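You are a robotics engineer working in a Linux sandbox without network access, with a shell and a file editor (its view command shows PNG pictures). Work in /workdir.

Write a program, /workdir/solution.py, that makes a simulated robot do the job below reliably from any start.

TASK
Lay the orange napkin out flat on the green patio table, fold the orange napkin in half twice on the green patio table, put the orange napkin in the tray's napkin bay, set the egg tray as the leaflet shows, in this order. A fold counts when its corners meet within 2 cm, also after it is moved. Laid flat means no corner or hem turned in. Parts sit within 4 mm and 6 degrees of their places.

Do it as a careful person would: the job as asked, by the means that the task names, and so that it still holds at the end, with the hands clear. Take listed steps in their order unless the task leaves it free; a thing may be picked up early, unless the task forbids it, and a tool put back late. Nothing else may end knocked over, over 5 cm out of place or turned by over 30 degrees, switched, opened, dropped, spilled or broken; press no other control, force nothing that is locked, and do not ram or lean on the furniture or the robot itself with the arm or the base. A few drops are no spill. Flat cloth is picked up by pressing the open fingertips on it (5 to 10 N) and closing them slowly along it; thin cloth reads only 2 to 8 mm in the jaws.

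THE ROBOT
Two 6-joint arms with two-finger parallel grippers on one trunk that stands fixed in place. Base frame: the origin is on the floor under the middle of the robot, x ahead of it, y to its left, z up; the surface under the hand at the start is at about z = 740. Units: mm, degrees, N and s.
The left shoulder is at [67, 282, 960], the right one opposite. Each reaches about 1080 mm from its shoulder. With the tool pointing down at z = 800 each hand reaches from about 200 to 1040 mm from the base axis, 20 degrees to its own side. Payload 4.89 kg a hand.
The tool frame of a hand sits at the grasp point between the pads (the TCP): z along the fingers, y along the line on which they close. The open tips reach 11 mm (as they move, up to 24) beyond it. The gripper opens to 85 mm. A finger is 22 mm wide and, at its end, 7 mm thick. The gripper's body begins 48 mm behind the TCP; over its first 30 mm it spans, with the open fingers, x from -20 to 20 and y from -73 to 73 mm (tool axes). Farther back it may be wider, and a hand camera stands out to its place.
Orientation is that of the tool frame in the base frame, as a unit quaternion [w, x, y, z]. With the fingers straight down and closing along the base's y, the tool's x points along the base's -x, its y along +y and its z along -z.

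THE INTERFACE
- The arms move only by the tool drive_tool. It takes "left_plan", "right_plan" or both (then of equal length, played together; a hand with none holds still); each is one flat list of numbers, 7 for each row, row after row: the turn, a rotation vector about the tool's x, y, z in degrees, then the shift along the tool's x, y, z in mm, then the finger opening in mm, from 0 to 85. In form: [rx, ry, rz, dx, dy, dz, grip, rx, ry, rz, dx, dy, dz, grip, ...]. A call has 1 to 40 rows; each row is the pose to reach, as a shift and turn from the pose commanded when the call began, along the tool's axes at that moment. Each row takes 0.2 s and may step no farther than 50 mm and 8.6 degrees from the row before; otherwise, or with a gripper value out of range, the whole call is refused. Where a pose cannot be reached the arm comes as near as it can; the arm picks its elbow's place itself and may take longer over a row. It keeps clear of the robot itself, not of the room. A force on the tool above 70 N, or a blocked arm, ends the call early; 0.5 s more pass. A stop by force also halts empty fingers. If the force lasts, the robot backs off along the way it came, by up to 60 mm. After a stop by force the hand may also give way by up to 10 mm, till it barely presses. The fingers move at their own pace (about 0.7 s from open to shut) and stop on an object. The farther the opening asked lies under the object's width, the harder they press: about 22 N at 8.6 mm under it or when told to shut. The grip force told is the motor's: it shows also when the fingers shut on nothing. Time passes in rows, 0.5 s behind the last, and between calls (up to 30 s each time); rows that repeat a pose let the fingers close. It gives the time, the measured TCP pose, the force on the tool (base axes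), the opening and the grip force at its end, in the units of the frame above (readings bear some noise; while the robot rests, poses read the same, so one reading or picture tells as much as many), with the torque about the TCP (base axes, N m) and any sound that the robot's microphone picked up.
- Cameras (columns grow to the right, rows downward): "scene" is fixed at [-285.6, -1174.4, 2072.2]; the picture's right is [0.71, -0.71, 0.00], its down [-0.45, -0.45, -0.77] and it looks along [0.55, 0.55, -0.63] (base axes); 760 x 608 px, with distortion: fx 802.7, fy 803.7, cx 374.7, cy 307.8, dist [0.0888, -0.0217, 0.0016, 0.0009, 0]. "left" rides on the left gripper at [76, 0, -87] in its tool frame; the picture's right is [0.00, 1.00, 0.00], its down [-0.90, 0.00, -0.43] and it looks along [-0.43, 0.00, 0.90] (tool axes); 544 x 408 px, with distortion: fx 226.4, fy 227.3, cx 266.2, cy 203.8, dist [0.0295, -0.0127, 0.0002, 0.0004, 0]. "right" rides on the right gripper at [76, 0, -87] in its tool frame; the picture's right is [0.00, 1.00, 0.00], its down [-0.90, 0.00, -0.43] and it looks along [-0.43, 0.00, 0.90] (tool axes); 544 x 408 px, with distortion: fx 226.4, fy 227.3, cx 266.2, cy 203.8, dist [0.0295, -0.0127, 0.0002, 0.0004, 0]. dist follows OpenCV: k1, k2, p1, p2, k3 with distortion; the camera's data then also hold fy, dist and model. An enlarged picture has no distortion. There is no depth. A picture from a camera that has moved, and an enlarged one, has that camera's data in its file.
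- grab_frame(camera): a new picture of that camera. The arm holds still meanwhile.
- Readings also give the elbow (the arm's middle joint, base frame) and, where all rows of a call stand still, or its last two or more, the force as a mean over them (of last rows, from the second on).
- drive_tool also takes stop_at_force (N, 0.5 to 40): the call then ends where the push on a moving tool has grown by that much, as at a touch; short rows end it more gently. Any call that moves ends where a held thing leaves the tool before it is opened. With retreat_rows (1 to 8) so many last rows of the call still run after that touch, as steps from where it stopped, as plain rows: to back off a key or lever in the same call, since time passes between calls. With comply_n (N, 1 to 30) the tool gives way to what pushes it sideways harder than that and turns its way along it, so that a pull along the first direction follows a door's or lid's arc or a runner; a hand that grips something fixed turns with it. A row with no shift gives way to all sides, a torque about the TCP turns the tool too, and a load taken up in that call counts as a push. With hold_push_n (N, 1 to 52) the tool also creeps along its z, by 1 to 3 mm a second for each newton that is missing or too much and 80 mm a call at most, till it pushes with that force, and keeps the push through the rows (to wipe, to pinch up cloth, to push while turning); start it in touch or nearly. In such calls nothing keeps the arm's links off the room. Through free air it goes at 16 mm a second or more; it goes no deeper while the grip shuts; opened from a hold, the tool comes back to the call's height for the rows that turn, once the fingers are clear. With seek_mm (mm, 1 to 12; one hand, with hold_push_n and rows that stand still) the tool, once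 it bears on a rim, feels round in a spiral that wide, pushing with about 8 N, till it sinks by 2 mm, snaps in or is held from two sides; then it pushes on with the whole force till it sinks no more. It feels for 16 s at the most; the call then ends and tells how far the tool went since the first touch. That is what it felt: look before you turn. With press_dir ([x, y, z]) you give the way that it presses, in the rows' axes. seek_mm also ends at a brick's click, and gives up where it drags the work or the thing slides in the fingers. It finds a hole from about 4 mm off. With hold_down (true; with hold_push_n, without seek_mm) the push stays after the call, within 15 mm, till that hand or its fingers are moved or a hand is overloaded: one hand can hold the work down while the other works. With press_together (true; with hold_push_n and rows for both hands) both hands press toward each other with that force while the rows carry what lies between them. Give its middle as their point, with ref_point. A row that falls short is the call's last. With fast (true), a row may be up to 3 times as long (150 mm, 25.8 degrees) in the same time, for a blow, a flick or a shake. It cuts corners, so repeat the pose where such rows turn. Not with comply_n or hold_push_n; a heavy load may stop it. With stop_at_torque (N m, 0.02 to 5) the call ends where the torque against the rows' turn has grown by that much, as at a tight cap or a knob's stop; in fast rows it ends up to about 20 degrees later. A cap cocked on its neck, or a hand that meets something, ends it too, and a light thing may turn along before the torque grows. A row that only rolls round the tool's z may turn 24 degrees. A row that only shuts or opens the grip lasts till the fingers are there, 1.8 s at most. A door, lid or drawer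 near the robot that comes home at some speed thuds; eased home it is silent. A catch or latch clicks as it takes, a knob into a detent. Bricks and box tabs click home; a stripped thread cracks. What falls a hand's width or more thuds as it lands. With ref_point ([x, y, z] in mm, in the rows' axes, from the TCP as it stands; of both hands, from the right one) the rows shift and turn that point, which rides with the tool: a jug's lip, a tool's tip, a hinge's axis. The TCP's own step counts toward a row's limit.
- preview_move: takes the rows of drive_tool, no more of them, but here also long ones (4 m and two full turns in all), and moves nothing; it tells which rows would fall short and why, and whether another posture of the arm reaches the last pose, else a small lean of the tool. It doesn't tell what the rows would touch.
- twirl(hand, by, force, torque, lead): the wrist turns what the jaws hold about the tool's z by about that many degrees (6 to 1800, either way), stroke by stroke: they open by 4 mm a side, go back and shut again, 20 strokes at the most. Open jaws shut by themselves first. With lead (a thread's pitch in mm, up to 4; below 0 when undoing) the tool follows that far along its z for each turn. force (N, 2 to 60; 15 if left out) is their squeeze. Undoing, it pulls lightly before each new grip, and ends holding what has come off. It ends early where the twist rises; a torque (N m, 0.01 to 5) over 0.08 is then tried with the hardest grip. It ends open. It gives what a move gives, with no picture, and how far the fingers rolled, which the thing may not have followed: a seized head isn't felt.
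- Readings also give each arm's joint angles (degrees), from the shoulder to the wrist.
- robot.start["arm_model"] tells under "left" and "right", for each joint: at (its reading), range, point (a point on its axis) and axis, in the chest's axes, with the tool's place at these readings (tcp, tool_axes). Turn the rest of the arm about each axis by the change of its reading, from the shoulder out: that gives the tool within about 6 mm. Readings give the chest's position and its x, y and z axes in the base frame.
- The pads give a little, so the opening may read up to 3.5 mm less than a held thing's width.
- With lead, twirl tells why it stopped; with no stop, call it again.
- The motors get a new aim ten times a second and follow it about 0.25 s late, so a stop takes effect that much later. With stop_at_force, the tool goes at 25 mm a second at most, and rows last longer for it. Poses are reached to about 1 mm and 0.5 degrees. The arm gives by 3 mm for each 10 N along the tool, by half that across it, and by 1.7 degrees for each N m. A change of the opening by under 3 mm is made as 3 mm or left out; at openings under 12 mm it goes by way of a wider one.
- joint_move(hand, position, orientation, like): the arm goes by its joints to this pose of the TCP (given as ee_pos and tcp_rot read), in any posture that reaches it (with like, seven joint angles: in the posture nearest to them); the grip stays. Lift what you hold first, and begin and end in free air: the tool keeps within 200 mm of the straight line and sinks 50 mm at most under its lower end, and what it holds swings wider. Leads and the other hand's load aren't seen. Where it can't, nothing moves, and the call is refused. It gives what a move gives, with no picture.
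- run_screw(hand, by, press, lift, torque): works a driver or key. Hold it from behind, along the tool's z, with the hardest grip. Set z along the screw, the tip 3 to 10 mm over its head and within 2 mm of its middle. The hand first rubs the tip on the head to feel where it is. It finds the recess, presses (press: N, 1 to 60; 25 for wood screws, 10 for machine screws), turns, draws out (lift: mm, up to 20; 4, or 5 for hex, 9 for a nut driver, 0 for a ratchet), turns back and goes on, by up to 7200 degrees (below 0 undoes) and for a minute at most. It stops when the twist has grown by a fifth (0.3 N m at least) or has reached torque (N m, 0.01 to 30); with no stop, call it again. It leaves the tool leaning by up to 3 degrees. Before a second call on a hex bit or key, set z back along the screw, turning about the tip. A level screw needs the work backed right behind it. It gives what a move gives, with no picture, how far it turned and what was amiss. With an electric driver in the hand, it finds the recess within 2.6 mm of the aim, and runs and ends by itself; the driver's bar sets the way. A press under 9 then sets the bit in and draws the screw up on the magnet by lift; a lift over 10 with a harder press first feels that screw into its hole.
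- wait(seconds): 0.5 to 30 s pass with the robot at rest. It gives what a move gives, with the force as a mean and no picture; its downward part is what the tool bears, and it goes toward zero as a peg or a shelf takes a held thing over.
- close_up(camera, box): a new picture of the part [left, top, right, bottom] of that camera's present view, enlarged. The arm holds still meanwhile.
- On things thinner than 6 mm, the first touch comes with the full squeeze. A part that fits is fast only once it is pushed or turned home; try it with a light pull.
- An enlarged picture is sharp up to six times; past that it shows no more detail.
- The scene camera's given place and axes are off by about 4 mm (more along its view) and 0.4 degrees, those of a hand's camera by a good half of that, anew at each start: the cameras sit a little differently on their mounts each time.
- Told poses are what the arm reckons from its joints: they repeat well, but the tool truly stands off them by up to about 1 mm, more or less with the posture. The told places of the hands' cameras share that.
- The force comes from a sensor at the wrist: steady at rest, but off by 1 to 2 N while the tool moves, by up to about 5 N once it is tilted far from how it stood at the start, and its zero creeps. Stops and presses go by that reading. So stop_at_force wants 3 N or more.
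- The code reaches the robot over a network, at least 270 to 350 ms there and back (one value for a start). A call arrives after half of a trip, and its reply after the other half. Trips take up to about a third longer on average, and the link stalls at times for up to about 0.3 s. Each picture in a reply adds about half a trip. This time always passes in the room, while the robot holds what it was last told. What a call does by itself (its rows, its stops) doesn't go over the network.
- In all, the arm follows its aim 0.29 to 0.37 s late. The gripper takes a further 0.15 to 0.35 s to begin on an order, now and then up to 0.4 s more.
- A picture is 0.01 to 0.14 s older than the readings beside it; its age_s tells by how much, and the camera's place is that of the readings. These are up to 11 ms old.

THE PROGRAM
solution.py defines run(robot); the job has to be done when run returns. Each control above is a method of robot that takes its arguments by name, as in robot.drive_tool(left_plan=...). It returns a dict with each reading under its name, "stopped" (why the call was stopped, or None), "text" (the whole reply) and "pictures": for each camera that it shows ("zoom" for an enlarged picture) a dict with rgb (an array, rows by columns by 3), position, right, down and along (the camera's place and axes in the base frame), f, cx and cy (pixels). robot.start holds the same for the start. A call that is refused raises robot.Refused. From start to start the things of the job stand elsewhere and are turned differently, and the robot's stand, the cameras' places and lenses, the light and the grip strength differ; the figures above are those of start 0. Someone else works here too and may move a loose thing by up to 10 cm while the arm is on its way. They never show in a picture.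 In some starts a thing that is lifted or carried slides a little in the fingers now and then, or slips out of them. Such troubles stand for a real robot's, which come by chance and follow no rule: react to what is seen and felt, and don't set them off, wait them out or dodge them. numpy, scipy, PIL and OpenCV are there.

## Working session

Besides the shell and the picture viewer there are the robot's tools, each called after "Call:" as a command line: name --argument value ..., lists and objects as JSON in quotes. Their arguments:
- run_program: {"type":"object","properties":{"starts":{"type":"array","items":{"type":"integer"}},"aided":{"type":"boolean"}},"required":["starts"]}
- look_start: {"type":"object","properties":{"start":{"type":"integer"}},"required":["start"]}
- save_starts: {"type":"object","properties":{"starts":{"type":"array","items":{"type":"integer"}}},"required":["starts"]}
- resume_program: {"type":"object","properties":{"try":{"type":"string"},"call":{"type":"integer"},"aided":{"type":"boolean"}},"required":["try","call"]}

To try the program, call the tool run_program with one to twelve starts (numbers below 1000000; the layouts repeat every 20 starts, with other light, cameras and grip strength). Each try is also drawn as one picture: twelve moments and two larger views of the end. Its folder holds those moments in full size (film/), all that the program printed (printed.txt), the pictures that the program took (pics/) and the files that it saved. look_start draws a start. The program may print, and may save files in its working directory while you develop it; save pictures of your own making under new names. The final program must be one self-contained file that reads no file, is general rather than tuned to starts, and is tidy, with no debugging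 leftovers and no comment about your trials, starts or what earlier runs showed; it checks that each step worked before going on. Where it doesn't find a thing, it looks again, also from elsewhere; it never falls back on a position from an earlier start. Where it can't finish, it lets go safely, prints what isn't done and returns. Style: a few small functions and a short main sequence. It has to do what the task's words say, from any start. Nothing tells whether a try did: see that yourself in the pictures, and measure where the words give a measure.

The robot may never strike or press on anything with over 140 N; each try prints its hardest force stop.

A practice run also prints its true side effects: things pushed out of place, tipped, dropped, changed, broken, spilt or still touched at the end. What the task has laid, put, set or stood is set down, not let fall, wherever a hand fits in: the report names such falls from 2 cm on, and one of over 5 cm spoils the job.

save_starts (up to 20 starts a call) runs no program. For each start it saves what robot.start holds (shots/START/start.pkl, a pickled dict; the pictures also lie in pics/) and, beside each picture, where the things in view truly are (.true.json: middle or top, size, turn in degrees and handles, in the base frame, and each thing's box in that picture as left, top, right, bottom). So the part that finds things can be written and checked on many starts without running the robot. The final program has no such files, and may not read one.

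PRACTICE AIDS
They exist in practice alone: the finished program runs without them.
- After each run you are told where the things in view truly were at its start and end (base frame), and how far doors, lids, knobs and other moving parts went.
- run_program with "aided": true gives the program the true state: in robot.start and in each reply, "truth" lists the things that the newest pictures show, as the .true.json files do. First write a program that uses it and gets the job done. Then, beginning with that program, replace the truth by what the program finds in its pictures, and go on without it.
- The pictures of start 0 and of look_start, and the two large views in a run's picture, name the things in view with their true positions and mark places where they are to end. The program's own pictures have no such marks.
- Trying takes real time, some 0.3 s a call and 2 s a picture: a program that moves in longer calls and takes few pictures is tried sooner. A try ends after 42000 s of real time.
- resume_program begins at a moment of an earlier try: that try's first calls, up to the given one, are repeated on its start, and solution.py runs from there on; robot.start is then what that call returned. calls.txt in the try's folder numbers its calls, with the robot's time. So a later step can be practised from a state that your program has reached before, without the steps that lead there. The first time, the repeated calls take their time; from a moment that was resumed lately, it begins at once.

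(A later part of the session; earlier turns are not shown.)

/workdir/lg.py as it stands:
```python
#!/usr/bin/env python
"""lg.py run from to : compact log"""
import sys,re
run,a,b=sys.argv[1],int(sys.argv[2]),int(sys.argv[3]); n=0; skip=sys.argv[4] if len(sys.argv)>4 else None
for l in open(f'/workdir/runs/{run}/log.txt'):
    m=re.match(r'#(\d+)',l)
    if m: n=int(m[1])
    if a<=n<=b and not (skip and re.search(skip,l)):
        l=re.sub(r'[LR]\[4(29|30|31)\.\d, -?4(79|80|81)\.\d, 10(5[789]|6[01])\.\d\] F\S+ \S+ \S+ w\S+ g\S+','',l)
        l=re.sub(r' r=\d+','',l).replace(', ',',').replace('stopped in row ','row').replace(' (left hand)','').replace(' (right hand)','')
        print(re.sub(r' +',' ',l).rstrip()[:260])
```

```bash
cd /workdir; cat src/dev.py; cat xlib3.py; cat x10.py; cat e18.py; cat w9.py; cat mk.sh
```

```text
# ================= DEV
import time as _t, pickle as _pk
_LOG = open('log.txt', 'a')
def log(*a): print(*a, file=_LOG, flush=True)
def truth(rep, name): return [t for t in rep.get('truth', []) if t['name'] == name]
def rnd(v, n=0): return np.round(np.array(v, float), n).tolist() if n else np.round(np.array(v, float)).astype(int).tolist()
class Spy:
    def __init__(s, r):
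        s.r = r; s.start = dict(r.start); s.Refused = r.Refused; s.n = 0; s.limit = 1e9; s.t0 = _t.time(); s.last_truth = r.start; s.now = r.start
        if 'left_ee_pos' not in s.start: s.start.update({k: v for k, v in s.wait(seconds=0.5).items() if k != 'pictures'})
        if not all(c in (s.start.get('pictures') or {}) for c in ('left', 'right', 'scene')):
            pics = {}; tr = []
            for c in ('left', 'right', 'scene'):
                rep = s.grab_frame(camera=c); pics[c] = rep['pictures'][c]; tr += rep.get('truth') or []
            s.start['pictures'] = pics; s.start['truth'] = tr
    def __getattr__(s, name):
        def call(**kw):
            if _t.time() - s.t0 > s.limit: s.limit = 1e9; raise Unfinished('dev time limit')
            rep = getattr(s.r, name)(**kw); s.n += 1
            import sys
            f = sys._getframe(1); names = []
            while f and len(names) < 2:
                if f.f_code.co_name not in ('play', 'move', 'go', 'picture', 'wrap', '<lambda>'): names.append(f.f_code.co_name)
                f = f.f_back
            if 'time' in rep:
                s.now = rep
                hs = [h for h in HANDS if h + '_plan' in kw] or HANDS
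                log(f"#{s.n} {names[0]} t={rep['time']} r={_t.time()-s.t0:.0f}", *[f"{h[0].upper()}{rnd(rep[h+'_ee_pos'],1)} F{rnd(rep[h+'_contact_force'],1)} w{rep[h+'_width']} g{rep[h+'_grasp_force']}" for h in hs], ('STOP ' + rep['stopped'][:100].replace('the force on the tool changed by as much as was asked','touch').split('; the comm')[0].split('; the c')[0]) if rep['stopped'] else '',
                    *([str(rnd(truth(rep, 'orange napkin')[0]['own_corners']))] if truth(rep, 'orange napkin') and names[0] not in ('bring', 'release', 'withdraw', 'pick', 'carry', 'lower', 'seat', 'see_lean') else []), *([f"M{rnd(rep[h+'_moment'],2)}" for h in hs] if names[0] == 'pinch' else []),
                    *[l[:200] for l in rep['text'].split('\n') if not any(l.startswith(k) for k in ('time', 'left_', 'right_', 'chest', 'left joints', 'right joints', 'stopped'))])
            else:
                nap = truth(rep, 'orange napkin'); s.last_truth = rep
                log(f"#{s.n} {names[0]} {name}", *([rnd(nap[0]['own_corners']), nap[0]['lies_open'], nap[0]['top_z']] if nap else []))
                for k, p in rep['pictures'].items():
                    near = [(t['name'], rnd(t['centre']), t.get('tilt'), t.get('yaw')) for t in rep.get('truth') or [] if 'tilt' in t and dist(t['centre'], p['position']) < 60]
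                    if near and p['position'][2] < 1050: log('   TRUE', *near)
                    d = {a: b for a, b in p.items() if a != 'rgb'}; d['truth'] = rep.get('truth'); d['who'] = names; d['green'] = table_colour(s.start['pictures'][kw['camera']]['rgb']) if 'green' not in s.start and kw['camera'] in (s.start.get('pictures') or {}) else None; d['cam'] = kw.get('camera'); d['tcp'] = {h: (s.now[h + '_ee_pos'], s.now[h + '_tcp_rot']) for h in HANDS}
                    d['png'] = cv2.imencode('.png', np.ascontiguousarray(p['rgb'][..., ::-1]))[1].tobytes()
                    _pk.dump(d, open(f'v{s.n:03d}.pkl', 'wb'))
            return rep
        return call
def true_T(rep):
    for name, key, off in (('green patio table', 'top', (0, 0)), ('egg tray', 'centre', (-142, 338)), ("tray's napkin bay", 'top', (-81, 338))):
        if truth(rep, name): return np.array([*(np.array(truth(rep, name)[0][key][:2]) - off), 740.0])
class XSite:
    def __init__(s,T): s.front,s.lane=T[0]-355,T[1]+10; s.spread=np.array([.88*s.front+246,s.lane]); s.tray=Tray(np.array(T)+[-142,338],0,(0,0)); s.things=[]
def SNAP(arms): pass
def begin(robot,T,err=None):
    robot=Spy(robot); arms=Arms(robot); site=XSite(T)
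    for h,e in (err or {}).items(): arms.mount_error[h]=tool(90).inv().apply(at(np.array(e)/2,0))
    return robot,arms,site
def corners(arms):
    return np.array(truth(arms.robot.now,'orange napkin')[0]['own_corners'],float)
def spread(arms,tag=''):
    c=corners(arms); d=c[:,None]-c[None]
    print(tag,str(rnd(c)).replace(' ',''),'xy',round(np.linalg.norm(d[...,:2],axis=2).max()),'3d',round(np.linalg.norm(d,axis=2).max()),'top',truth(arms.robot.now,'orange napkin')[0]['top_z'])
def ridge(arms,hand,xy,yaw,opening=30,push=7):
    def pose(w,z): return by_tip(at(xy,TABLE_Z+z),tool(yaw),w,w)
    arms.move({hand:pose(opening,130)},{hand:pose(opening,36)}); arms.go(hand,*pose(opening,-6),step=4,stop_at_force=3.5)
    fl=arms.position(hand)[2]-pose(opening,0)[0][2]
    arms.play({hand:[pose(w,fl) for w in [opening]*3+[*np.linspace(opening,0,9)[1:],0]]},hold_push_n=push)
    arms.move({hand:(arms.position(hand)+.5*UP,None,None)},rest=2)
def side_shot(arms,hand,point,yaw,lean=45,d=170,half=45):
    lean=min(lean,60)
    rotation=tool(yaw,lean-25,yaw); m=arms.mount[hand]
    arms.bring(hand,(point-rotation.apply(m['position']+d*unit(m['along']-.25*m['down'])),rotation,OPEN))
    return arms.picture(hand,box_points(point[:2]-half,point[:2]+half,point[2]))
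def hang_fold(arms,site,sheet):
    ax,ay=sheet.axes; near=RIGHT if sheet.middle[1]>105 else LEFT; far=OTHER[near]
    pn=(sheet.corners[-1,-1]+sheet.corners[-1,1])/2; pf=(sheet.corners[1,-1]+sheet.corners[1,1])/2
    yaw=closing_yaw(ax,90); arms.go(far,*park_pose(far))
    pinch(arms,{near:(pn,-ax,yaw)},2)
    tn=pn+32*ax; tf=pf-17*ax
    def N(dy,z,lean=0): return by_tip(at(tn+dy*ay,TABLE_Z+z),leaning(yaw,45*ax-lean*ay))
    def F(dy,z,lean=0): return by_tip(at(tf+dy*ay,TABLE_Z+z),leaning(closing_yaw(ay,0),-lean*ay))
    arms.move({near:(arms.position(near)+7*UP,None,None)},{near:N(0,12)})
    ridge(arms,far,tf,closing_yaw(ay,0))
    P=lambda *a:{near:N(*a),far:F(*a)}
    arms.move(P(0,30),P(0,185),step=15,rest=2); arms.robot.grab_frame(camera='scene')
    arms.move(P(-130,185),step=20,rest=3)
    arms.move(P(-95,150),P(-40,110,8),P(20,62,20),P(65,28,30),P(85,14,30),step=15)
    arms.robot.grab_frame(camera='scene')
    arms.move({h:(None,None,24) for h in HANDS},rest=2)
    arms.move(*({h:(arms.position(h)-d*arms.rotation(h).apply(UP)+z*UP,None,None) for h in HANDS} for d,z in((30,0),(60,50))),step=20)
def carry2(arms,site,point,normal,lead,back,yaw0,hang,deeper=0):
    """grip, turn so that `normal` becomes heading `lead`, lay into the bay; back = napkin middle from the grip point, in (normal, across) axes"""
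    yaw=closing_yaw(normal,yaw0); h0=heading(normal); out=direction(lead); turn=wrapped(lead-h0)
    pinch(arms,{LEFT:(point,normal,yaw)},4,deeper); spread(arms,'pinched w%s'%arms.width(LEFT))
    start=arms.position(LEFT)[:2]; end=site.tray.bay-back[0]*out-back[1]*across(out)-(flap(4)+deeper-4)*out
    def pose(xy,z,lean,f=1): return {LEFT:by_tip(at(xy,TABLE_Z+z),tool(yaw+f*turn,lean,h0+f*turn+180))}
    far=end-(hang+110)*out
    arms.move(pose(start,30,5,0),pose(start+15*normal,hang*.6,15,0),pose(start+15*normal,hang+25,15,.1),pose(far,hang+25,15),step=20,rest=3); spread(arms,'hanging')
    arms.move(*(pose(end-b*out,z,l) for b,z,l in((hang+70,hang-10,15),(hang*.75,hang*.62,15),(70,65,22),(35,36,25),(0,22,25))),step=18); spread(arms,'laid')
    slip_off(arms,[LEFT],28)
def after(arms,site):
    let_go(arms,site); see_bay(arms,site.tray); spread(arms,'BAY')
def touch(arms,hand,pose,push):
    """pose(z) -> lower till touch; gives floor offset"""
    arms.go(hand,*pose(-6),step=4,stop_at_force=3)
    return arms.position(hand)[2]-pose(0)[0][2]
def wipe(arms,hand,c,out,side,floor,yaw):
    P=lambda d,z:{hand:by_tip(at(c-d*out+12*side,floor+z),tool(yaw),0)}
    arms.move(P(60,90),P(60,18)); arms.move(P(52,11),P(30,8),P(14,7),step=6); arms.move(P(14,60),rest=2)
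def nudge(arms,hand,p,shift,floor,yaw,push=4):
    P=lambda xy,z:by_tip(at(xy,floor+z),tool(yaw),0)
    arms.move({hand:P(p,70)},{hand:P(p,16)}); fl=touch(arms,hand,lambda z:P(p,z),push)
    n=int(np.linalg.norm(shift)/3)+1
    arms.play({hand:[P(p+shift*k/n,fl) for k in [0,*range(n+1),n]]},hold_push_n=push)
    arms.move({hand:P(p+shift,60)},rest=2); log('floor',fl)
def iron(arms,hand,c,out,side,floor,yaw,w=34,close=20,inset=7,push=6):
    P=lambda d,z,g:by_tip(at(c-(inset+d+w-g/2)*out+11*side,floor+z),tool(yaw),g,g)
    arms.move({hand:P(40,90,w)},{hand:P(40,18,w)}); arms.move({hand:P(34,11,w)},{hand:P(15,8,w)},{hand:P(0,7,w)},step=6)
    fl=touch(arms,hand,lambda z:P(0,z,w),push)
    gs=[w]*3+[*np.linspace(w,w-close,6)[1:]]+[w-close]*3
    arms.play({hand:[P(0,fl,g) for g in gs]},hold_push_n=push); arms.picture(hand,box_points(c-40,c+60,floor+8))
    fl=arms.position(hand)[2]-P(0,0,w-close)[0][2]
    arms.play({hand:[P(0,fl,g) for g in [*np.linspace(w-close,w,6)[1:]]+[w]*3]},hold_push_n=push)
    arms.move({hand:P(0,60,w)},rest=2)
def press(arms,hand,xy,yaw,w,floor=TABLE_Z,push=12):
    P=lambda z:by_tip(at(xy,floor+z),tool(yaw),w,w)
    arms.move({hand:P(70)},{hand:P(22)}); arms.go(hand,*P(-4),step=4,stop_at_force=push); log('pressed to',round(arms.position(hand)[2]-P(0)[0][2],1))
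    arms.move({hand:P(50)})
def corner_drag(arms,site,s,H=60,deeper=4,lean=20,h0=45):
    n=unit(s.axes.sum(0)); yaw=closing_yaw(n,-45)
    pinch(arms,{LEFT:(s.corners[1,1]-5*n,n,yaw)},4,deeper); spread(arms,'pinched w%s'%arms.width(LEFT))
    d=unit(site.tray.axes.sum(0)); start=arms.position(LEFT)[:2]; end=site.tray.bay+(111-flap(4)-deeper)*d+3*across(-d)
    def pose(xy,z,l,h): return {LEFT:by_tip(at(xy,TABLE_Z+z),tool(h-90,l,h+180))}
    e=direction(52); A=end-240*e
    arms.move(pose(start,25,5,heading(n)),pose(start+30*direction(80),H-10,lean,60),pose((start+A)/2+[0,30],H,lean,75),pose(A,H+5,lean,60),step=20); spread(arms,'at rim w%s'%arms.width(LEFT))
    arms.move(pose(end-170*e,H+15,lean,52),pose(end-90*e,H+5,lean,52),pose(end-35*e,40,25,52),pose(end,22,25,52),step=18); spread(arms,'laid')
    slip_off(arms,[LEFT],28)
def scene(arms, p, half=110):
    v = arms.robot.start['pictures']['scene']; px = project(v, np.vstack([box_points(np.array(p[:2]) - half, np.array(p[:2]) + half, z) for z in (745, p[2])]))
    arms.robot.close_up(camera='scene', box=[int(x) for x in (*np.maximum(px.min(0),0), *np.minimum(px.max(0),[760,608]))])
def SNAP(arms): spread(arms, 'snap'); scene(arms, arms.position(LEFT) + [30, 30, 0], 130)
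def run(robot):
    robot, arms, site = begin(robot, (780, 120))
    feel_front(arms, site); sheet = see_napkin(arms, site); spread(arms, "flat")
    sheet = try_fold(arms, site, sheet, False); print(sheet.neat(1)); spread(arms, 'fold1')
    sheet = try_fold(arms, site, sheet, True); print(sheet.neat(2)); spread(arms, 'fold2')
    if not sheet.measures((HALF, HALF), 30): return
    sheet = try_bay(arms, site, sheet); print(sheet.neat(3), in_bay(site, sheet)); spread(arms, 'BAY')
    arms.move({h: park_pose(h) for h in HANDS}); scene(arms, at(site.tray.bay, 770))
def run(robot):
    robot=Spy(robot); arms=Arms(robot); site=None
    try:
        site=Site(arms); calibrate_left(arms,site); clear_lane(arms,site); feel_front(arms,site)
        robot.limit=5400
        stow_napkin(arms,site); robot.limit=1e9; print('napkin done',robot.n)

    except Unfinished as e: log('UNFINISHED',e); print(e)
    robot.limit=1e9; leave(arms,site)
import sys,re,json,glob,numpy as np
# near corners: flat, slid, scooped, gripped
for d in sorted(glob.glob('runs/'+sys.argv[1]+'_*')):
    L=open(d+'/log.txt').read().split('\n'); front=float([l for l in L if l.startswith('   front')][0].split()[-1]); seq=[]; 
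    for l in L:
        m=re.search(r'\[\[-?\d+, -?\d+, \d+\].*?\]\]',l)
        if l.startswith('#') and m: seq.append((l.split()[0],l.split()[1],np.array(json.loads(m.group(0))),l))
        if l.startswith('   neat 0'): seq.append(('','neat',seq[-1][2],l))
    k=0
    for i,(n,f,c,l) in enumerate(seq):
        if f=='neat' and seq[i+1][1]=='slide':
            j=next((j for j in range(i,min(i+16,len(seq)-3)) if seq[j][1]=='take_overhang'),None)
            if j is None: continue
            idx=sorted(np.argsort(c[:,0])[:2],key=lambda a:-c[a,1]); far=sorted(np.argsort(c[:,0])[2:],key=lambda a:-c[a,1])
            w=re.findall(r' w([\d.]+)',seq[j+2][3])
            print(d[-2:],n or seq[j][0],'farz',c[far,2]-740,*[f"| z{c[a,2]-740} "+' '.join(f"({s[2][a,0]-front:.0f},{s[2][a,2]-740})" for s in (seq[j-1],seq[j+1],seq[j+2]))+' w'+ww for a,ww in zip(idx,w)])
#!/bin/bash
# mk.sh [experiment files]: build solution.py; with an experiment the dev hooks are appended
cd /workdir; if [ -z "$1" ]; then cat src/[a-z]_*.py > solution.py; else cat src/[a-z]_*.py src/dev.py "$@" > solution.py; fi; python -m py_compile solution.py; date
```

```bash
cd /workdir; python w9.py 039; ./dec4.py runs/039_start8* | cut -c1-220
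```

```text
80 #129 farz [ 1 11] | z1 (-13,-25) (-16,1) (-16,20) w1.6 | z5 (-19,-20) (-19,21) (-18,18) w7.5
82 #142 farz [10  7] | z1 (-2,-26) (-2,-26) (-2,-25) w0.0 | z5 (-7,-25) (-7,-25) (-7,-25) w0.0
82 #257 farz [ 1 10] | z1 (0,-20) (0,-20) (0,3) w2.1 | z8 (-21,-20) (-21,-20) (-19,-22) w0.0
82 #397 farz [9 5] | z1 (0,-23) (0,-23) (0,-24) w0.0 | z1 (-15,-17) (-15,-17) (-7,11) w1.3
82 #571 farz [ 5 11] | z1 (-2,-26) (-2,-26) (-2,-26) w0.0 | z10 (-22,4) (-22,4) (-11,15) w1.6
82 #690 farz [ 4 12] | z1 (-19,-26) (-19,-26) (-9,9) w2.1 | z12 (-25,-7) (-25,-7) (-5,8) w1.6
82 #801 farz [6 1] | z3 (-14,-19) (-14,-19) (-10,12) w2.3 | z1 (-9,-23) (-9,-23) (-7,-25) w0.0
82 #923 farz [ 4 11] | z1 (-14,-11) (-14,-11) (-4,7) w2.1 | z1 (-1,-24) (-1,-24) (-1,-24) w0.0
85 #136 farz [ 1 10] | z7 (-21,-12) (-14,22) (-15,21) w1.6 | z8 (-16,7) (-12,15) (-11,16) w1.6
85 #261 farz [9 1] | z5 (-13,-19) (-13,8) (-5,9) w2.0 | z2 (-15,-16) (-16,17) (-15,21) w1.6
85 #352 farz [6 4] | z7 (-27,-2) (-12,32) (-10,16) w0.8 | z1 (-8,-22) (-9,-2) (-6,4) w1.6
86 #120 farz [ 2 10] | z1 (-18,-23) (-14,7) (-13,13) w1.6 | z3 (-21,-19) (-21,17) (-19,25) w1.6
87 #173 farz [11  8] | z15 (-19,-16) (-14,19) (-3,6) w2.1 | z7 (-14,-21) (-12,11) (-10,12) w2.4
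87 #275 farz [ 1 15] | z1 (-13,-13) (-19,1) (-19,11) w1.8 | z1 (-17,-14) (-19,14) (-15,21) w1.8
90 #157 farz [10  7] | z1 (-9,-26) (-4,11) (-8,11) w1.6 | z1 (-11,-23) (-7,-5) (-6,4) w9.6
90 #318 farz [ 1 18] | z5 (-16,-21) (-12,14) (-4,8) w1.9 | z8 (-17,-23) (-10,4) (-6,6) w1.6
90 #581 farz [12 14] | z23 (-20,9) (0,26) (-9,26) w1.6 | z1 (-5,-16) (-2,-3) (-5,-15) w0.0
91 #118 farz [16  1] | z7 (-14,-20) (-10,14) (-11,16) w1.5 | z1 (-3,-20) (-6,-9) (-6,-18) w0.0
91 #267 farz [20  3] | z1 (-13,-22) (-20,15) (-13,19) w1.5 | z1 (-5,-21) (-6,-8) (-4,-22) w0.0
91 #421 farz [9 3] | z16 (-21,-3) (-9,24) (-10,15) w1.5 | z2 (-10,-23) (-6,10) (-4,6) w2.0
91 #632 farz [10  8] | z1 (0,-23) (-7,5) (-4,8) w2.0 | z1 (-13,-24) (-15,11) (-9,10) w8.0
91 #709 farz [5 1] | z6 (-19,-20) (-24,16) (-10,14) w2.4 | z18 (-24,-9) (-12,19) (-10,15) w2.7
92 #125 farz [12 10] | z3 (-21,-14) (-18,20) (-19,24) w1.5 | z1 (-5,-18) (-8,-5) (-7,-1) w1.5
92 #259 farz [ 1 10] | z11 (-26,-12) (-17,27) (-21,27) w2.1 | z18 (-30,1) (-11,33) (-20,27) w1.5
92 #473 farz [ 9 13] | z1 (-9,-27) (-12,6) (-9,12) w1.5 | z1 (-3,-26) (-6,-2) (-4,3) w8.4
92 #572 farz [ 4 12] | z-5 (-5,-25) (-10,5) (-6,9) w2.1 | z1 (-2,-21) (-7,1) (-5,6) w2.1
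93 #106 farz [ 1 10] | z7 (-20,-3) (-20,-3) (-13,19) w2.0 | z1 (-9,-21) (-9,-21) (-10,-22) w0.0
93 #283 farz [7 1] | z12 (-23,-2) (-23,-2) (-17,23) w2.3 | z7 (-21,-2) (-21,-2) (-8,10) w1.6
93 #399 farz [1 1] | z10 (-19,5) (-19,5) (-9,15) w1.6 | z1 (-13,1) (-13,1) (-7,10) w1.6
93 #506 farz [1 5] | z7 (-20,-4) (-20,-4) (-16,2) w0.0 | z7 (-23,-1) (-23,-1) (-18,24) w1.6
93 #639 farz [1 2] | z14 (-10,14) (-10,14) (-8,14) w1.6 | z1 (-16,-7) (-16,-7) (-13,15) w1.6
93 #745 farz [1 8] | z8 (-19,-9) (-19,-9) (-19,-9) w0.0 | z7 (-17,-20) (-17,-20) (-18,-19) w0.0
95 #117 farz [ 3 13] | z2 (-16,-9) (-17,14) (-14,18) w1.6 | z1 (-15,-16) (-19,11) (-14,20) w1.6
95 #209 farz [1 2] | z2 (-18,-5) (-16,10) (-9,13) w1.6 | z1 (-18,-6) (-18,7) (-11,15) w1.6
95 #348 farz [1 2] | z9 (-17,-14) (-14,15) (-10,15) w1.6 | z7 (-6,-16) (-7,-7) (-6,-1) w1.6
96 #123 farz [ 1 10] | z1 (-16,-19) (-19,7) (-13,20) w1.6 | z12 (-23,-12) (-11,18) (-12,18) w1.6
96 #306 farz [20  1] | z1 (-13,-23) (-18,18) (-14,19) w2.1 | z1 (-2,-22) (-5,10) (-6,9) w1.6
96 #423 farz [ 1 16] | z1 (-18,-18) (-20,19) (-18,24) w2.1 | z8 (-20,-3) (-13,23) (-13,19) w1.6
96 #617 farz [ 8 13] | z11 (-19,-8) (-9,31) (-17,24) w1.6 | z1 (-7,-17) (-7,-8) (-7,-17) w0.0
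96 #732 farz [1 1] | z1 (-18,-9) (-20,3) (-19,13) w1.6 | z3 (-20,6) (-18,12) (-11,17) w1.6
99 #231 farz [ 5 12] | z1 (-7,-23) (-4,-5) (-8,0) w1.7 | z1 (-19,-13) (-22,17) (-17,22) w2.0
99 #301 farz [11 13] | z1 (-5,-24) (-11,7) (-11,16) w1.7 | z1 (-19,-13) (-20,16) (-18,23) w1.7
99 #495 farz [7 1] | z2 (-15,-11) (-17,11) (-12,15) w1.7 | z5 (-14,-24) (-13,3) (-16,21) w1.7
99 #634 farz [7 1] | z10 (-21,-15) (-12,34) (-18,24) w1.7 | z7 (-8,-23) (-13,-11) (-9,-21) w0.0
99 #755 farz [1 1] | z13 (-20,10) (-14,19) (-14,20) w1.7 | z1 (-14,-22) (-17,7) (-18,25) w1.7
== 039_start80 front 469.0 470.3 #174 r=951
  #138 1 flat#120 16[ 9  7 11] 13[8 7 8] | [164 325]  0.51  11 blunt [2 2 7 3]  dent 5 short [[2 0] [3 3]] #62lay_tail:stopped in row 5 (left hand): the held thing left the tool  b22 b21 w1.6,7.5
  #156 2 **16[ 9 15  7] | [163 166]  0.257  9 blunt [9 3 3 1]  dent 3 short [[2 13]] b21 b19 w2.1,2.1
  #173 3 **15[13  7  7] | [161 161]  0.244  10 blunt [7 8 5 5]  dent 5 short [[11 2]] w4.4
== 039_start82 front 318.25 319.8 UNFINISHED dev time limit #971 r=5434
  #177 1 flat#133 293[291   4  33] 286[284   4  35] | [291 320]  0.921  7 blunt [7 3 3 1]  dent 3 short [[-3 2] [-6 -1]] b22 b23 w0.0,0.0 b22 b23 w0.0,0.0 b22 b23 w0.0,0.0 b21 b23 w0.0,0.0
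  #289 1 flat#248 300[298  15  31] 264[261  21  31] | [291 321]  0.882  22 blunt [7 7 2 3]  dent 8 short [[-6 4] [-4 -3]] b24 b23 w2.1,0.0 b42 b24 b41 b25 b40 b25
  #432 1 flat#388 309[309   4  14] 290[288   1  34] | [311 320]  0.937  18 blunt [11 2 3 4]  dent 12 short [[3 1] [3 -2]] b23 b22 w0.0,1.3 b23 b22 w0.0,1.6 b24 b22 w0.0,1.6 b24 b22 w0.0,1.6
  #604 1 flat#562 300[299  15  21] 289[287   8  31] | [299 324]  0.924  11 blunt [11 3 3 5]  dent 13 short [[-3 3] [2 -1]] b23 b19 w0.0,1.6 b23 b20 w0.0,8.1 b25 b30 b25 b30
  #699 1 flat#681 4[2 3 0] 18[ 0  1 18] | [161 328]  0.506  11 blunt [2 2 4 3]  dent 4 short [[-3 1] [-8 5]] b25 b20 w2.1,1.6
  #743 2 **308[306  14  32] | [307 162]  0.47  14 blunt [6 5 2 4]  dent 9 short [[5 -7]] b23 b22 b23 b22 b26 b24 b26 b24
  #833 1 flat#792 296[295  17  24] 291[289  18  29] | [291 322]  0.889  14 blunt [4 8 4 3]  dent 12 short [[1 -2] [-3 1]] b23 b26 w2.3,0.0 b39 b29 b33 b29 b32 b28
  #958 1 flat#914 286[284   3  36] 285[284  12  22] | [293 320]  0.912  10 blunt [4 7 1 4]  dent 7 short [[-1 -1] [2 2]] b20 b25 w2.1,0.0 b26 b26 w0.0,0.0 b26 b26 w0.0,0.0 b26 b26 w0.0,0.0
== 039_start85 front 419.0 419.9 #406 r=2557
  #145 1 flat#127 10[9 2 4] 11[4 9 5] | [160 323]  0.493  12 blunt [5 3 3 10]  dent 4 short [[6 4] [8 -2]] b24 b16 w1.6,1.6
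  #163 2 **43[38 15 20] | [175 164]  0.274  15 blunt [4 3 12 13]  dent 5 short [[7 7]] b22 b18 w2.3,2.0
  #270 1 flat#252 8[1 4 7] 25[23  8  6] | [166 318]  0.5  13 blunt [4 2 5 10]  dent 5 short [[0 2] [-10 2]] b24 b22 w2.0,1.6
  #370 1 flat#343 19[16  6  9] 17[ 6 16  2] | [162 321]  0.494  12 blunt [6 2 5 4]  dent 4 short [[4 1] [1 -2]] b22 b24 w0.8,1.6 b23 b23 w1.6,2.0
  #388 2 **23[22 19  4] | [161 162]  0.254  11 blunt [4 2 10 9]  dent 7 short [[9 -5]] b23 b19 w2.0,2.3
  #405 3 **29[24 19 13] | [158 155]  0.228  9 blunt [8 2 9 4]  dent 11 short [[-1 8]] w4.7
== 039_start86 front 525.25 519.7 #165 r=829
  #129 1 flat#111 4[3 3 0] 11[5 8 5] | [161 320]  0.498  7 blunt [2 3 3 5]  dent 4 short [[5 0] [8 3]] b22 b23 w1.6,1.6
  #147 2 **18[12 13 11] | [161 166]  0.256  8 blunt [4 3 8 7]  dent 4 short [[-1 5]] b24 b23 w7.2,2.8
  #164 3 **17[ 6 17  3] | [159 154]  0.233  10 blunt [8 4 7 3]  dent 5 short [[2 0]] w3.2
== 039_start87 front 421.5 420.0 #320 r=2195
  #182 1 flat#164 25[18  1 18] 23[14 17  5] | [146 323]  0.458  7 blunt [2 1 7 2]  dent 5 short [[24 3] [20 4]] b20 b23 w2.1,2.4
  #284 1 flat#266 7[1 6 3] 23[15  0 17] | [160 321]  0.49  10 blunt [4 4 2 8]  dent 5 short [[1 -1] [6 3]] b20 b21 w1.8,1.8
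  #302 2 **15[11 11 10] | [159 162]  0.25  8 blunt [2 2 6 8]  dent 3 short [[6 7]] b24 b24 w2.1,2.4
  #319 3 **17[11 15 12] | [158 164]  0.235  16 blunt [8 7 12 3]  dent 8 short [[3 9]] w4.9
```

```bash
cd /workdir; ./lg.py 039_start82 708 730 | cut -c1-330; ./lg.py 039_start82 140 152 | cut -c1-330
```

```text
#708 take_overhang t=1890.5 L[302.3,132.1,739.4] F[0.7,-2.0,-0.4] w83.2 g0.0 R[301.8,15.6,773.3] F[-1.9,-0.1,2.5] w85.3 g0.1 [[612,13,759],[611,13,741],[300,2,732],[301,8,740]] right hand out of reach,approached as far as the arm can: row 20 (row 20: the arm w
#709 take_overhang t=1891.7 L[310.3,131.4,740.5] F[1.7,-1.7,-0.5] w83.2 g0.1 R[301.6,15.9,773.3] F[-1.8,0.0,2.5] w85.3 g0.1 [[612,13,759],[611,13,741],[300,2,732],[301,8,740]] right hand out of reach,approached as far as the arm can: row 1 (row 1: the arm woul
#710 take_overhang t=1893.5 L[328.8,133.0,774.8] F[1.1,-1.2,-0.8] w73.3 g0.0 R[302.9,15.9,773.5] F[-1.8,0.2,2.3] w73.3 g0.1 [[612,13,759],[611,13,741],[300,2,733],[301,8,740]] right hand out of reach,approached as far as the arm can: row 1 (row 1: the arm woul
#711 slip_off t=1895.3 L[333.7,132.3,778.9] F[1.4,-2.1,-1.3] w24.4 g0.0 R[307.1,16.2,777.6] F[-1.6,-0.5,1.8] w23.7 g0.0 [[612,13,758],[612,13,741],[299,3,735],[312,12,750]]
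#712 slip_off t=1897.9 L[311.9,133.6,890.0] F[1.2,-1.8,-1.1] w24.4 g0.0 R[288.3,-1.3,884.6] F[-1.6,-0.4,2.0] w23.7 g0.1 [[612,13,758],[611,13,741],[300,2,733],[304,7,742]]
#713 release t=1900.1 L[312.1,133.5,890.0] F[1.4,-2.0,-0.6] w40.3 g0.1 R[288.7,-1.3,890.4] F[-1.9,0.1,1.5] w39.5 g0.1
#714 release t=1904.1 L[428.1,480.7,1059.2] F[0.3,-0.7,-0.2] w85.3 g0.1 R[428.7,-479.2,1060.6] F[0.5,0.0,1.3] w85.3 g0.1
#715 bring t=1908.0 L[576.7,112.7,1159.0] F[0.7,-0.9,0.4] w85.3 g0.0
#716 see_napkin close_up [[612,13,758],[611,13,741],[300,2,733],[304,7,742]] 0.48 758.0
 sheet [320,161] area 0.488 gap 17 blunt [15,5,2,4] turn 1 [[297,-4],[303,154],[614,7],[615,159]]
 fold left [294,131] [609,134] 23
 fold right [295,23] [610,23] 22
#717 take_overhang t=1914.5 L[300.4,131.6,740.3] F[1.0,-1.8,-1.0] w85.3 g0.0 R[304.6,19.2,773.2] F[-1.6,0.0,2.4] w85.3 g0.0 [[612,13,758],[611,13,741],[300,2,733],[304,7,742]] right hand out of reach,approached as far as the arm can: row 20 (row 20: the arm wo
#718 take_overhang t=1915.6 L[308.7,131.2,740.4] F[1.0,-1.7,-0.9] w85.3 g0.1 R[304.6,19.2,773.2] F[-1.9,0.0,2.4] w85.3 g0.1 [[612,13,758],[611,13,741],[300,2,733],[304,7,742]] right hand out of reach,approached as far as the arm can: row 1 (row 1: the arm woul
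#719 take_overhang t=1917.6 L[323.0,131.4,774.5] F[1.0,-2.2,-0.1] w61.1 g0.1 R[327.9,15.1,773.6] F[-2.1,0.0,1.6] w61.1 g0.0 [[612,13,759],[611,13,741],[316,0,726],[314,8,745]] right hand out of reach,approached as far as the arm can: row 2 (row 2: the arm woul
#720 slip_off t=1919.4 L[327.4,131.7,778.0] F[1.3,-1.5,-0.5] w24.4 g0.1 R[332.7,15.6,776.8] F[-2.0,-0.5,1.4] w24.4 g0.1 [[610,12,759],[609,12,741],[322,8,754],[334,10,758]]
#721 slip_off t=1922.0 L[305.1,131.8,889.1] F[0.9,-1.8,-1.9] w24.4 g0.1 R[312.4,-2.6,885.3] F[-1.9,-0.4,1.7] w24.4 g0.0 [[610,12,759],[609,12,741],[304,3,723],[301,0,732]]
#722 release t=1924.0 L[304.8,131.8,890.3] F[1.3,-1.2,-1.5] w40.3 g0.0 R[312.6,-2.4,890.0] F[-1.5,-0.2,1.9] w40.3 g0.1
#723 release t=1928.0 R[428.5,-480.5,1060.4] F[0.9,-0.2,1.8] w85.3 g0.0
#724 bring t=1931.9 L[575.9,111.3,1158.0] F[0.2,0.0,0.1] w85.3 g0.0
#725 see_napkin close_up [[610,12,759],[609,12,741],[304,3,723],[301,0,732]] 0.48 759.0
 sheet [315,162] area 0.475 gap 22 blunt [14,5,3,4] turn 1 [[299,-8],[315,153],[612,5],[612,157]]
 fold left [291,129] [606,132] 26
 fold right [292,19] [607,22] 24
#726 take_overhang t=1937.6 L[301.8,132.2,740.3] F[0.8,-2.2,-1.2] w85.3 g0.1 R[304.9,13.7,775.3] F[-2.3,-0.3,2.0] w85.3 g0.1 [[610,12,759],[609,12,741],[304,3,723],[301,0,732]] right hand out of reach,approached as far as the arm can: row 20 (row 20: the arm w
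#727 take_overhang t=1939.7 L[308.4,132.0,740.3] F[1.0,-1.8,-0.8] w85.3 g0.0 R[305.1,13.6,774.3] F[-1.7,-0.7,2.5] w85.3 g0.0 [[610,12,759],[609,12,741],[304,3,723],[301,0,732]] right hand out of reach,approached as far as the arm can: row 1 (row 1: the arm wou
#728 take_overhang t=1941.7 L[323.4,129.8,773.8] F[1.8,-1.6,-0.9] w61.1 g0.0 R[329.7,12.4,773.1] F[-4.9,0.5,2.0] w61.6 g1.2 [[610,12,759],[609,12,741],[317,0,727],[319,0,739]] right hand out of reach,approached as far as the arm can: row 2 (row 2: the arm woul
#729 slip_off t=1943.5 L[327.8,130.0,778.3] F[1.1,-1.6,-1.0] w24.4 g0.2 R[335.3,12.2,777.4] F[-2.3,-0.4,2.2] w23.7 g0.1 [[610,12,759],[609,12,741],[328,4,754],[349,4,755]]
#730 slip_off t=1946.1 L[305.9,129.9,888.0] F[1.4,-1.4,-1.5] w24.4 g0.0 R[314.7,-4.5,884.4] F[-1.8,0.0,1.3] w23.7 g0.0 [[610,12,759],[609,12,741],[303,4,726],[307,-1,727]]
#140 bring t=362.7 L[576.6,113.7,1160.6] F[0.1,-0.6,-0.5] w85.3 g0.2
#141 see_napkin close_up [[313,-81,715],[318,234,714],[601,236,750],[604,-75,747]] 0.93 752.0
 sheet [292,322] area 0.925 gap 6 blunt [6,4,4,1] turn 0 [[315,-84],[316,238],[606,-81],[604,237]]
 fold left [295,215] [610,214] 22
 fold right [294,-55] [609,-55] 23
#142 take_overhang t=368.2 L[303.0,211.7,743.8] F[0.1,-1.3,-1.3] w85.3 g0.0 R[301.9,-59.9,743.8] F[-1.1,0.8,1.1] w83.2 g0.0 [[313,-81,715],[318,234,714],[601,236,750],[604,-75,747]] left hand out of reach,approached as far as the arm can: row 20 (row 20: the a
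#143 take_overhang t=369.6 L[325.9,212.6,741.6] F[0.0,-0.5,-1.5] w85.3 g0.0 R[314.9,-59.2,742.0] F[-1.2,0.6,1.6] w83.2 g0.0 [[313,-81,715],[318,234,714],[601,236,750],[604,-75,747]] right hand out of reach,approached as far as the arm can: row 2 (row 2: the ar
#144 take_overhang t=373.2 L[301.8,208.7,763.6] F[0.4,-0.7,-1.0] w0.0 g27.0 R[301.6,-61.4,764.5] F[-0.5,0.8,1.0] w0.0 g26.1 [[313,-80,715],[318,233,715],[601,236,750],[604,-75,747]]
#145 slip_off t=375.1 L[306.1,209.1,767.6] F[0.1,-0.5,-1.9] w23.9 g0.2 R[305.9,-61.1,767.6] F[-0.8,1.1,1.0] w23.9 g0.0 [[313,-80,715],[318,233,715],[601,236,750],[604,-75,747]]
#146 slip_off t=377.7 L[285.4,200.4,877.5] F[0.3,-1.0,-2.7] w23.9 g0.0 R[285.5,-69.7,878.2] F[-1.1,0.8,0.4] w23.9 g0.1 [[313,-80,715],[318,233,715],[601,236,750],[604,-75,747]]
#147 release t=379.9 L[285.9,200.1,889.8] F[0.0,-1.1,-2.2] w40.0 g0.0 R[285.4,-69.8,890.6] F[-1.0,0.9,0.3] w40.0 g0.1
#148 release t=383.6
#149 bring t=386.6 L[575.4,111.6,1160.6] F[-0.8,0.2,-0.2] w85.3 g0.1
#150 see_napkin close_up [[313,-80,715],[318,233,715],[601,236,750],[604,-75,747]] 0.93 752.0
 sheet [292,322] area 0.924 gap 7 blunt [6,4,3,1] turn 0 [[315,-84],[317,238],[606,-81],[604,238]]
 fold left [295,215] [610,214] 22
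 fold right [294,-55] [609,-55] 23
#151 take_overhang t=392.2 L[302.1,212.2,748.3] F[0.0,-1.1,-1.6] w85.3 g0.1 R[302.3,-56.8,743.2] F[-1.0,0.8,0.8] w85.3 g0.0 [[313,-80,715],[318,233,715],[601,236,750],[604,-75,747]] left hand out of reach,approached as far as the arm can: row 20 (row 20: the a
#152 take_overhang t=393.6 L[319.7,212.3,743.2] F[0.4,-0.2,-1.6] w85.3 g0.1 R[315.6,-56.8,741.5] F[-0.8,0.3,0.4] w85.3 g0.0 [[313,-80,715],[318,233,715],[601,236,750],[604,-75,747]] right hand out of reach,approached as far as the arm can: row 2 (row 2: the ar
```

```bash
cd /workdir; ./lg.py 039_start93 104 114 | cut -c1-330; grep -n "take_overhang" runs/039_start93/log.txt | head -3 | cut -c1-400; sed -n 100,112p runs/039_start93/calls.txt | cut -c1-300
```

```text
#104 bring t=266.8 L[606.3,-68.1,1164.6] F[-0.1,0.7,-0.4] w85.2 g0.0 R[427.9,-479.0,1061.2] F[0.6,-0.4,0.2] w85.2 g0.1
#105 see_napkin close_up [[351,100,737],[362,-211,719],[655,-220,750],[660,85,741]] 0.96 752.0
 sheet [311,315] area 0.921 gap 19 blunt [6,5,1,8] turn -1 [[357,-214],[350,100],[651,-222],[661,93]]
 fold left [349,75] [664,68] 19
 fold right [343,-192] [657,-200] 25
#106 take_overhang t=272.0 L[353.3,76.5,742.0] F[0.6,-1.2,0.5] w85.2 g0.0 R[351.4,-191.7,738.6] F[1.0,-0.1,-1.6] w85.2 g0.1 [[351,100,737],[362,-211,719],[655,-220,750],[660,85,741]] left hand out of reach,approached as far as the arm can: row 19 (row 19: the 
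#107 take_overhang t=273.1 L[353.2,76.6,742.2] F[0.6,-0.9,0.6] w85.2 g0.0 R[360.9,-191.3,739.0] F[0.9,-0.7,-1.7] w85.2 g0.1 [[351,100,737],[362,-211,719],[655,-220,750],[660,85,741]] left hand out of reach,approached as far as the arm can: row 1 (row 1: the ar
#108 take_overhang t=281.3 L[352.8,79.0,763.8] F[0.8,-1.0,0.0] w2.0 g13.1 R[352.6,-186.9,764.3] F[1.1,-0.4,-1.4] w0.0 g31.6 [[358,94,759],[361,-208,718],[655,-219,749],[656,88,741]]
#109 slip_off t=283.0 L[357.8,79.4,768.2] F[1.1,-1.0,-0.1] w24.1 g0.0 R[357.2,-187.0,768.5] F[0.2,0.4,-1.5] w24.1 g0.2 [[354,94,756],[361,-207,718],[654,-219,749],[656,88,741]]
#110 slip_off t=285.5 L[335.5,86.4,877.3] F[0.7,-1.1,0.0] w24.1 g0.1 R[335.6,-179.2,878.7] F[0.7,0.0,-1.4] w24.1 g0.0 [[350,96,735],[360,-207,718],[654,-219,749],[656,88,741]]
#111 release t=287.4 L[335.5,86.3,890.3] F[0.6,-0.9,0.0] w40.0 g0.2 R[335.3,-180.1,889.3] F[1.3,0.2,-2.1] w40.0 g0.0
#112 release t=291.2 L[428.5,479.8,1060.6] F[0.3,0.4,-0.1] w85.2 g0.1
#113 bring t=294.9 L[600.6,-68.1,1163.9] F[0.3,1.1,-0.1] w85.2 g0.1
#114 see_napkin close_up [[350,96,735],[360,-207,718],[654,-219,749],[656,88,741]] 0.94 751.0
 sheet [308,316] area 0.912 gap 18 blunt [6,5,2,9] turn -1 [[359,-211],[350,97],[651,-220],[658,96]]
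 fold left [346,73] [661,70] 22
 fold right [342,-189] [657,-198] 26
140:#106 take_overhang t=272.0 r=548 L[353.3, 76.5, 742.0] F[0.6, -1.2, 0.5] w85.2 g0.0 R[351.4, -191.7, 738.6] F[1.0, -0.1, -1.6] w85.2 g0.1  [[351, 100, 737], [362, -211, 719], [655, -220, 750], [660, 85, 741]] left hand out of reach, approached as far as the arm can: row 19 (row 19: the arm would meet the robot's body; short by 4.0 mm and 0.0 degrees)
141:#107 take_overhang t=273.1 r=549 L[353.2, 76.6, 742.2] F[0.6, -0.9, 0.6] w85.2 g0.0 R[360.9, -191.3, 739.0] F[0.9, -0.7, -1.7] w85.2 g0.1  [[351, 100, 737], [362, -211, 719], [655, -220, 750], [660, 85, 741]] left hand out of reach, approached as far as the arm can: row 1 (row 1: the arm would meet the robot's body; short by 9.0 mm and 0.0 degrees)
142:#108 take_overhang t=281.3 r=572 L[352.8, 79.0, 763.8] F[0.8, -1.0, 0.0] w2.0 g13.1 R[352.6, -186.9, 764.3] F[1.1, -0.4, -1.4] w0.0 g31.6  [[358, 94, 759], [361, -208, 718], [655, -219, 749], [656, 88, 741]]
100 257.2 s drive_tool
101 258.9 s drive_tool
102 262.3 s drive_tool
103 264.0 s drive_tool
104 266.8 s drive_tool
105 267.1 s close_up
106 272.0 s drive_tool
107 273.1 s drive_tool
108 281.3 s drive_tool
109 283.0 s drive_tool
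110 285.5 s drive_tool
111 287.4 s drive_tool
112 291.2 s drive_tool
```

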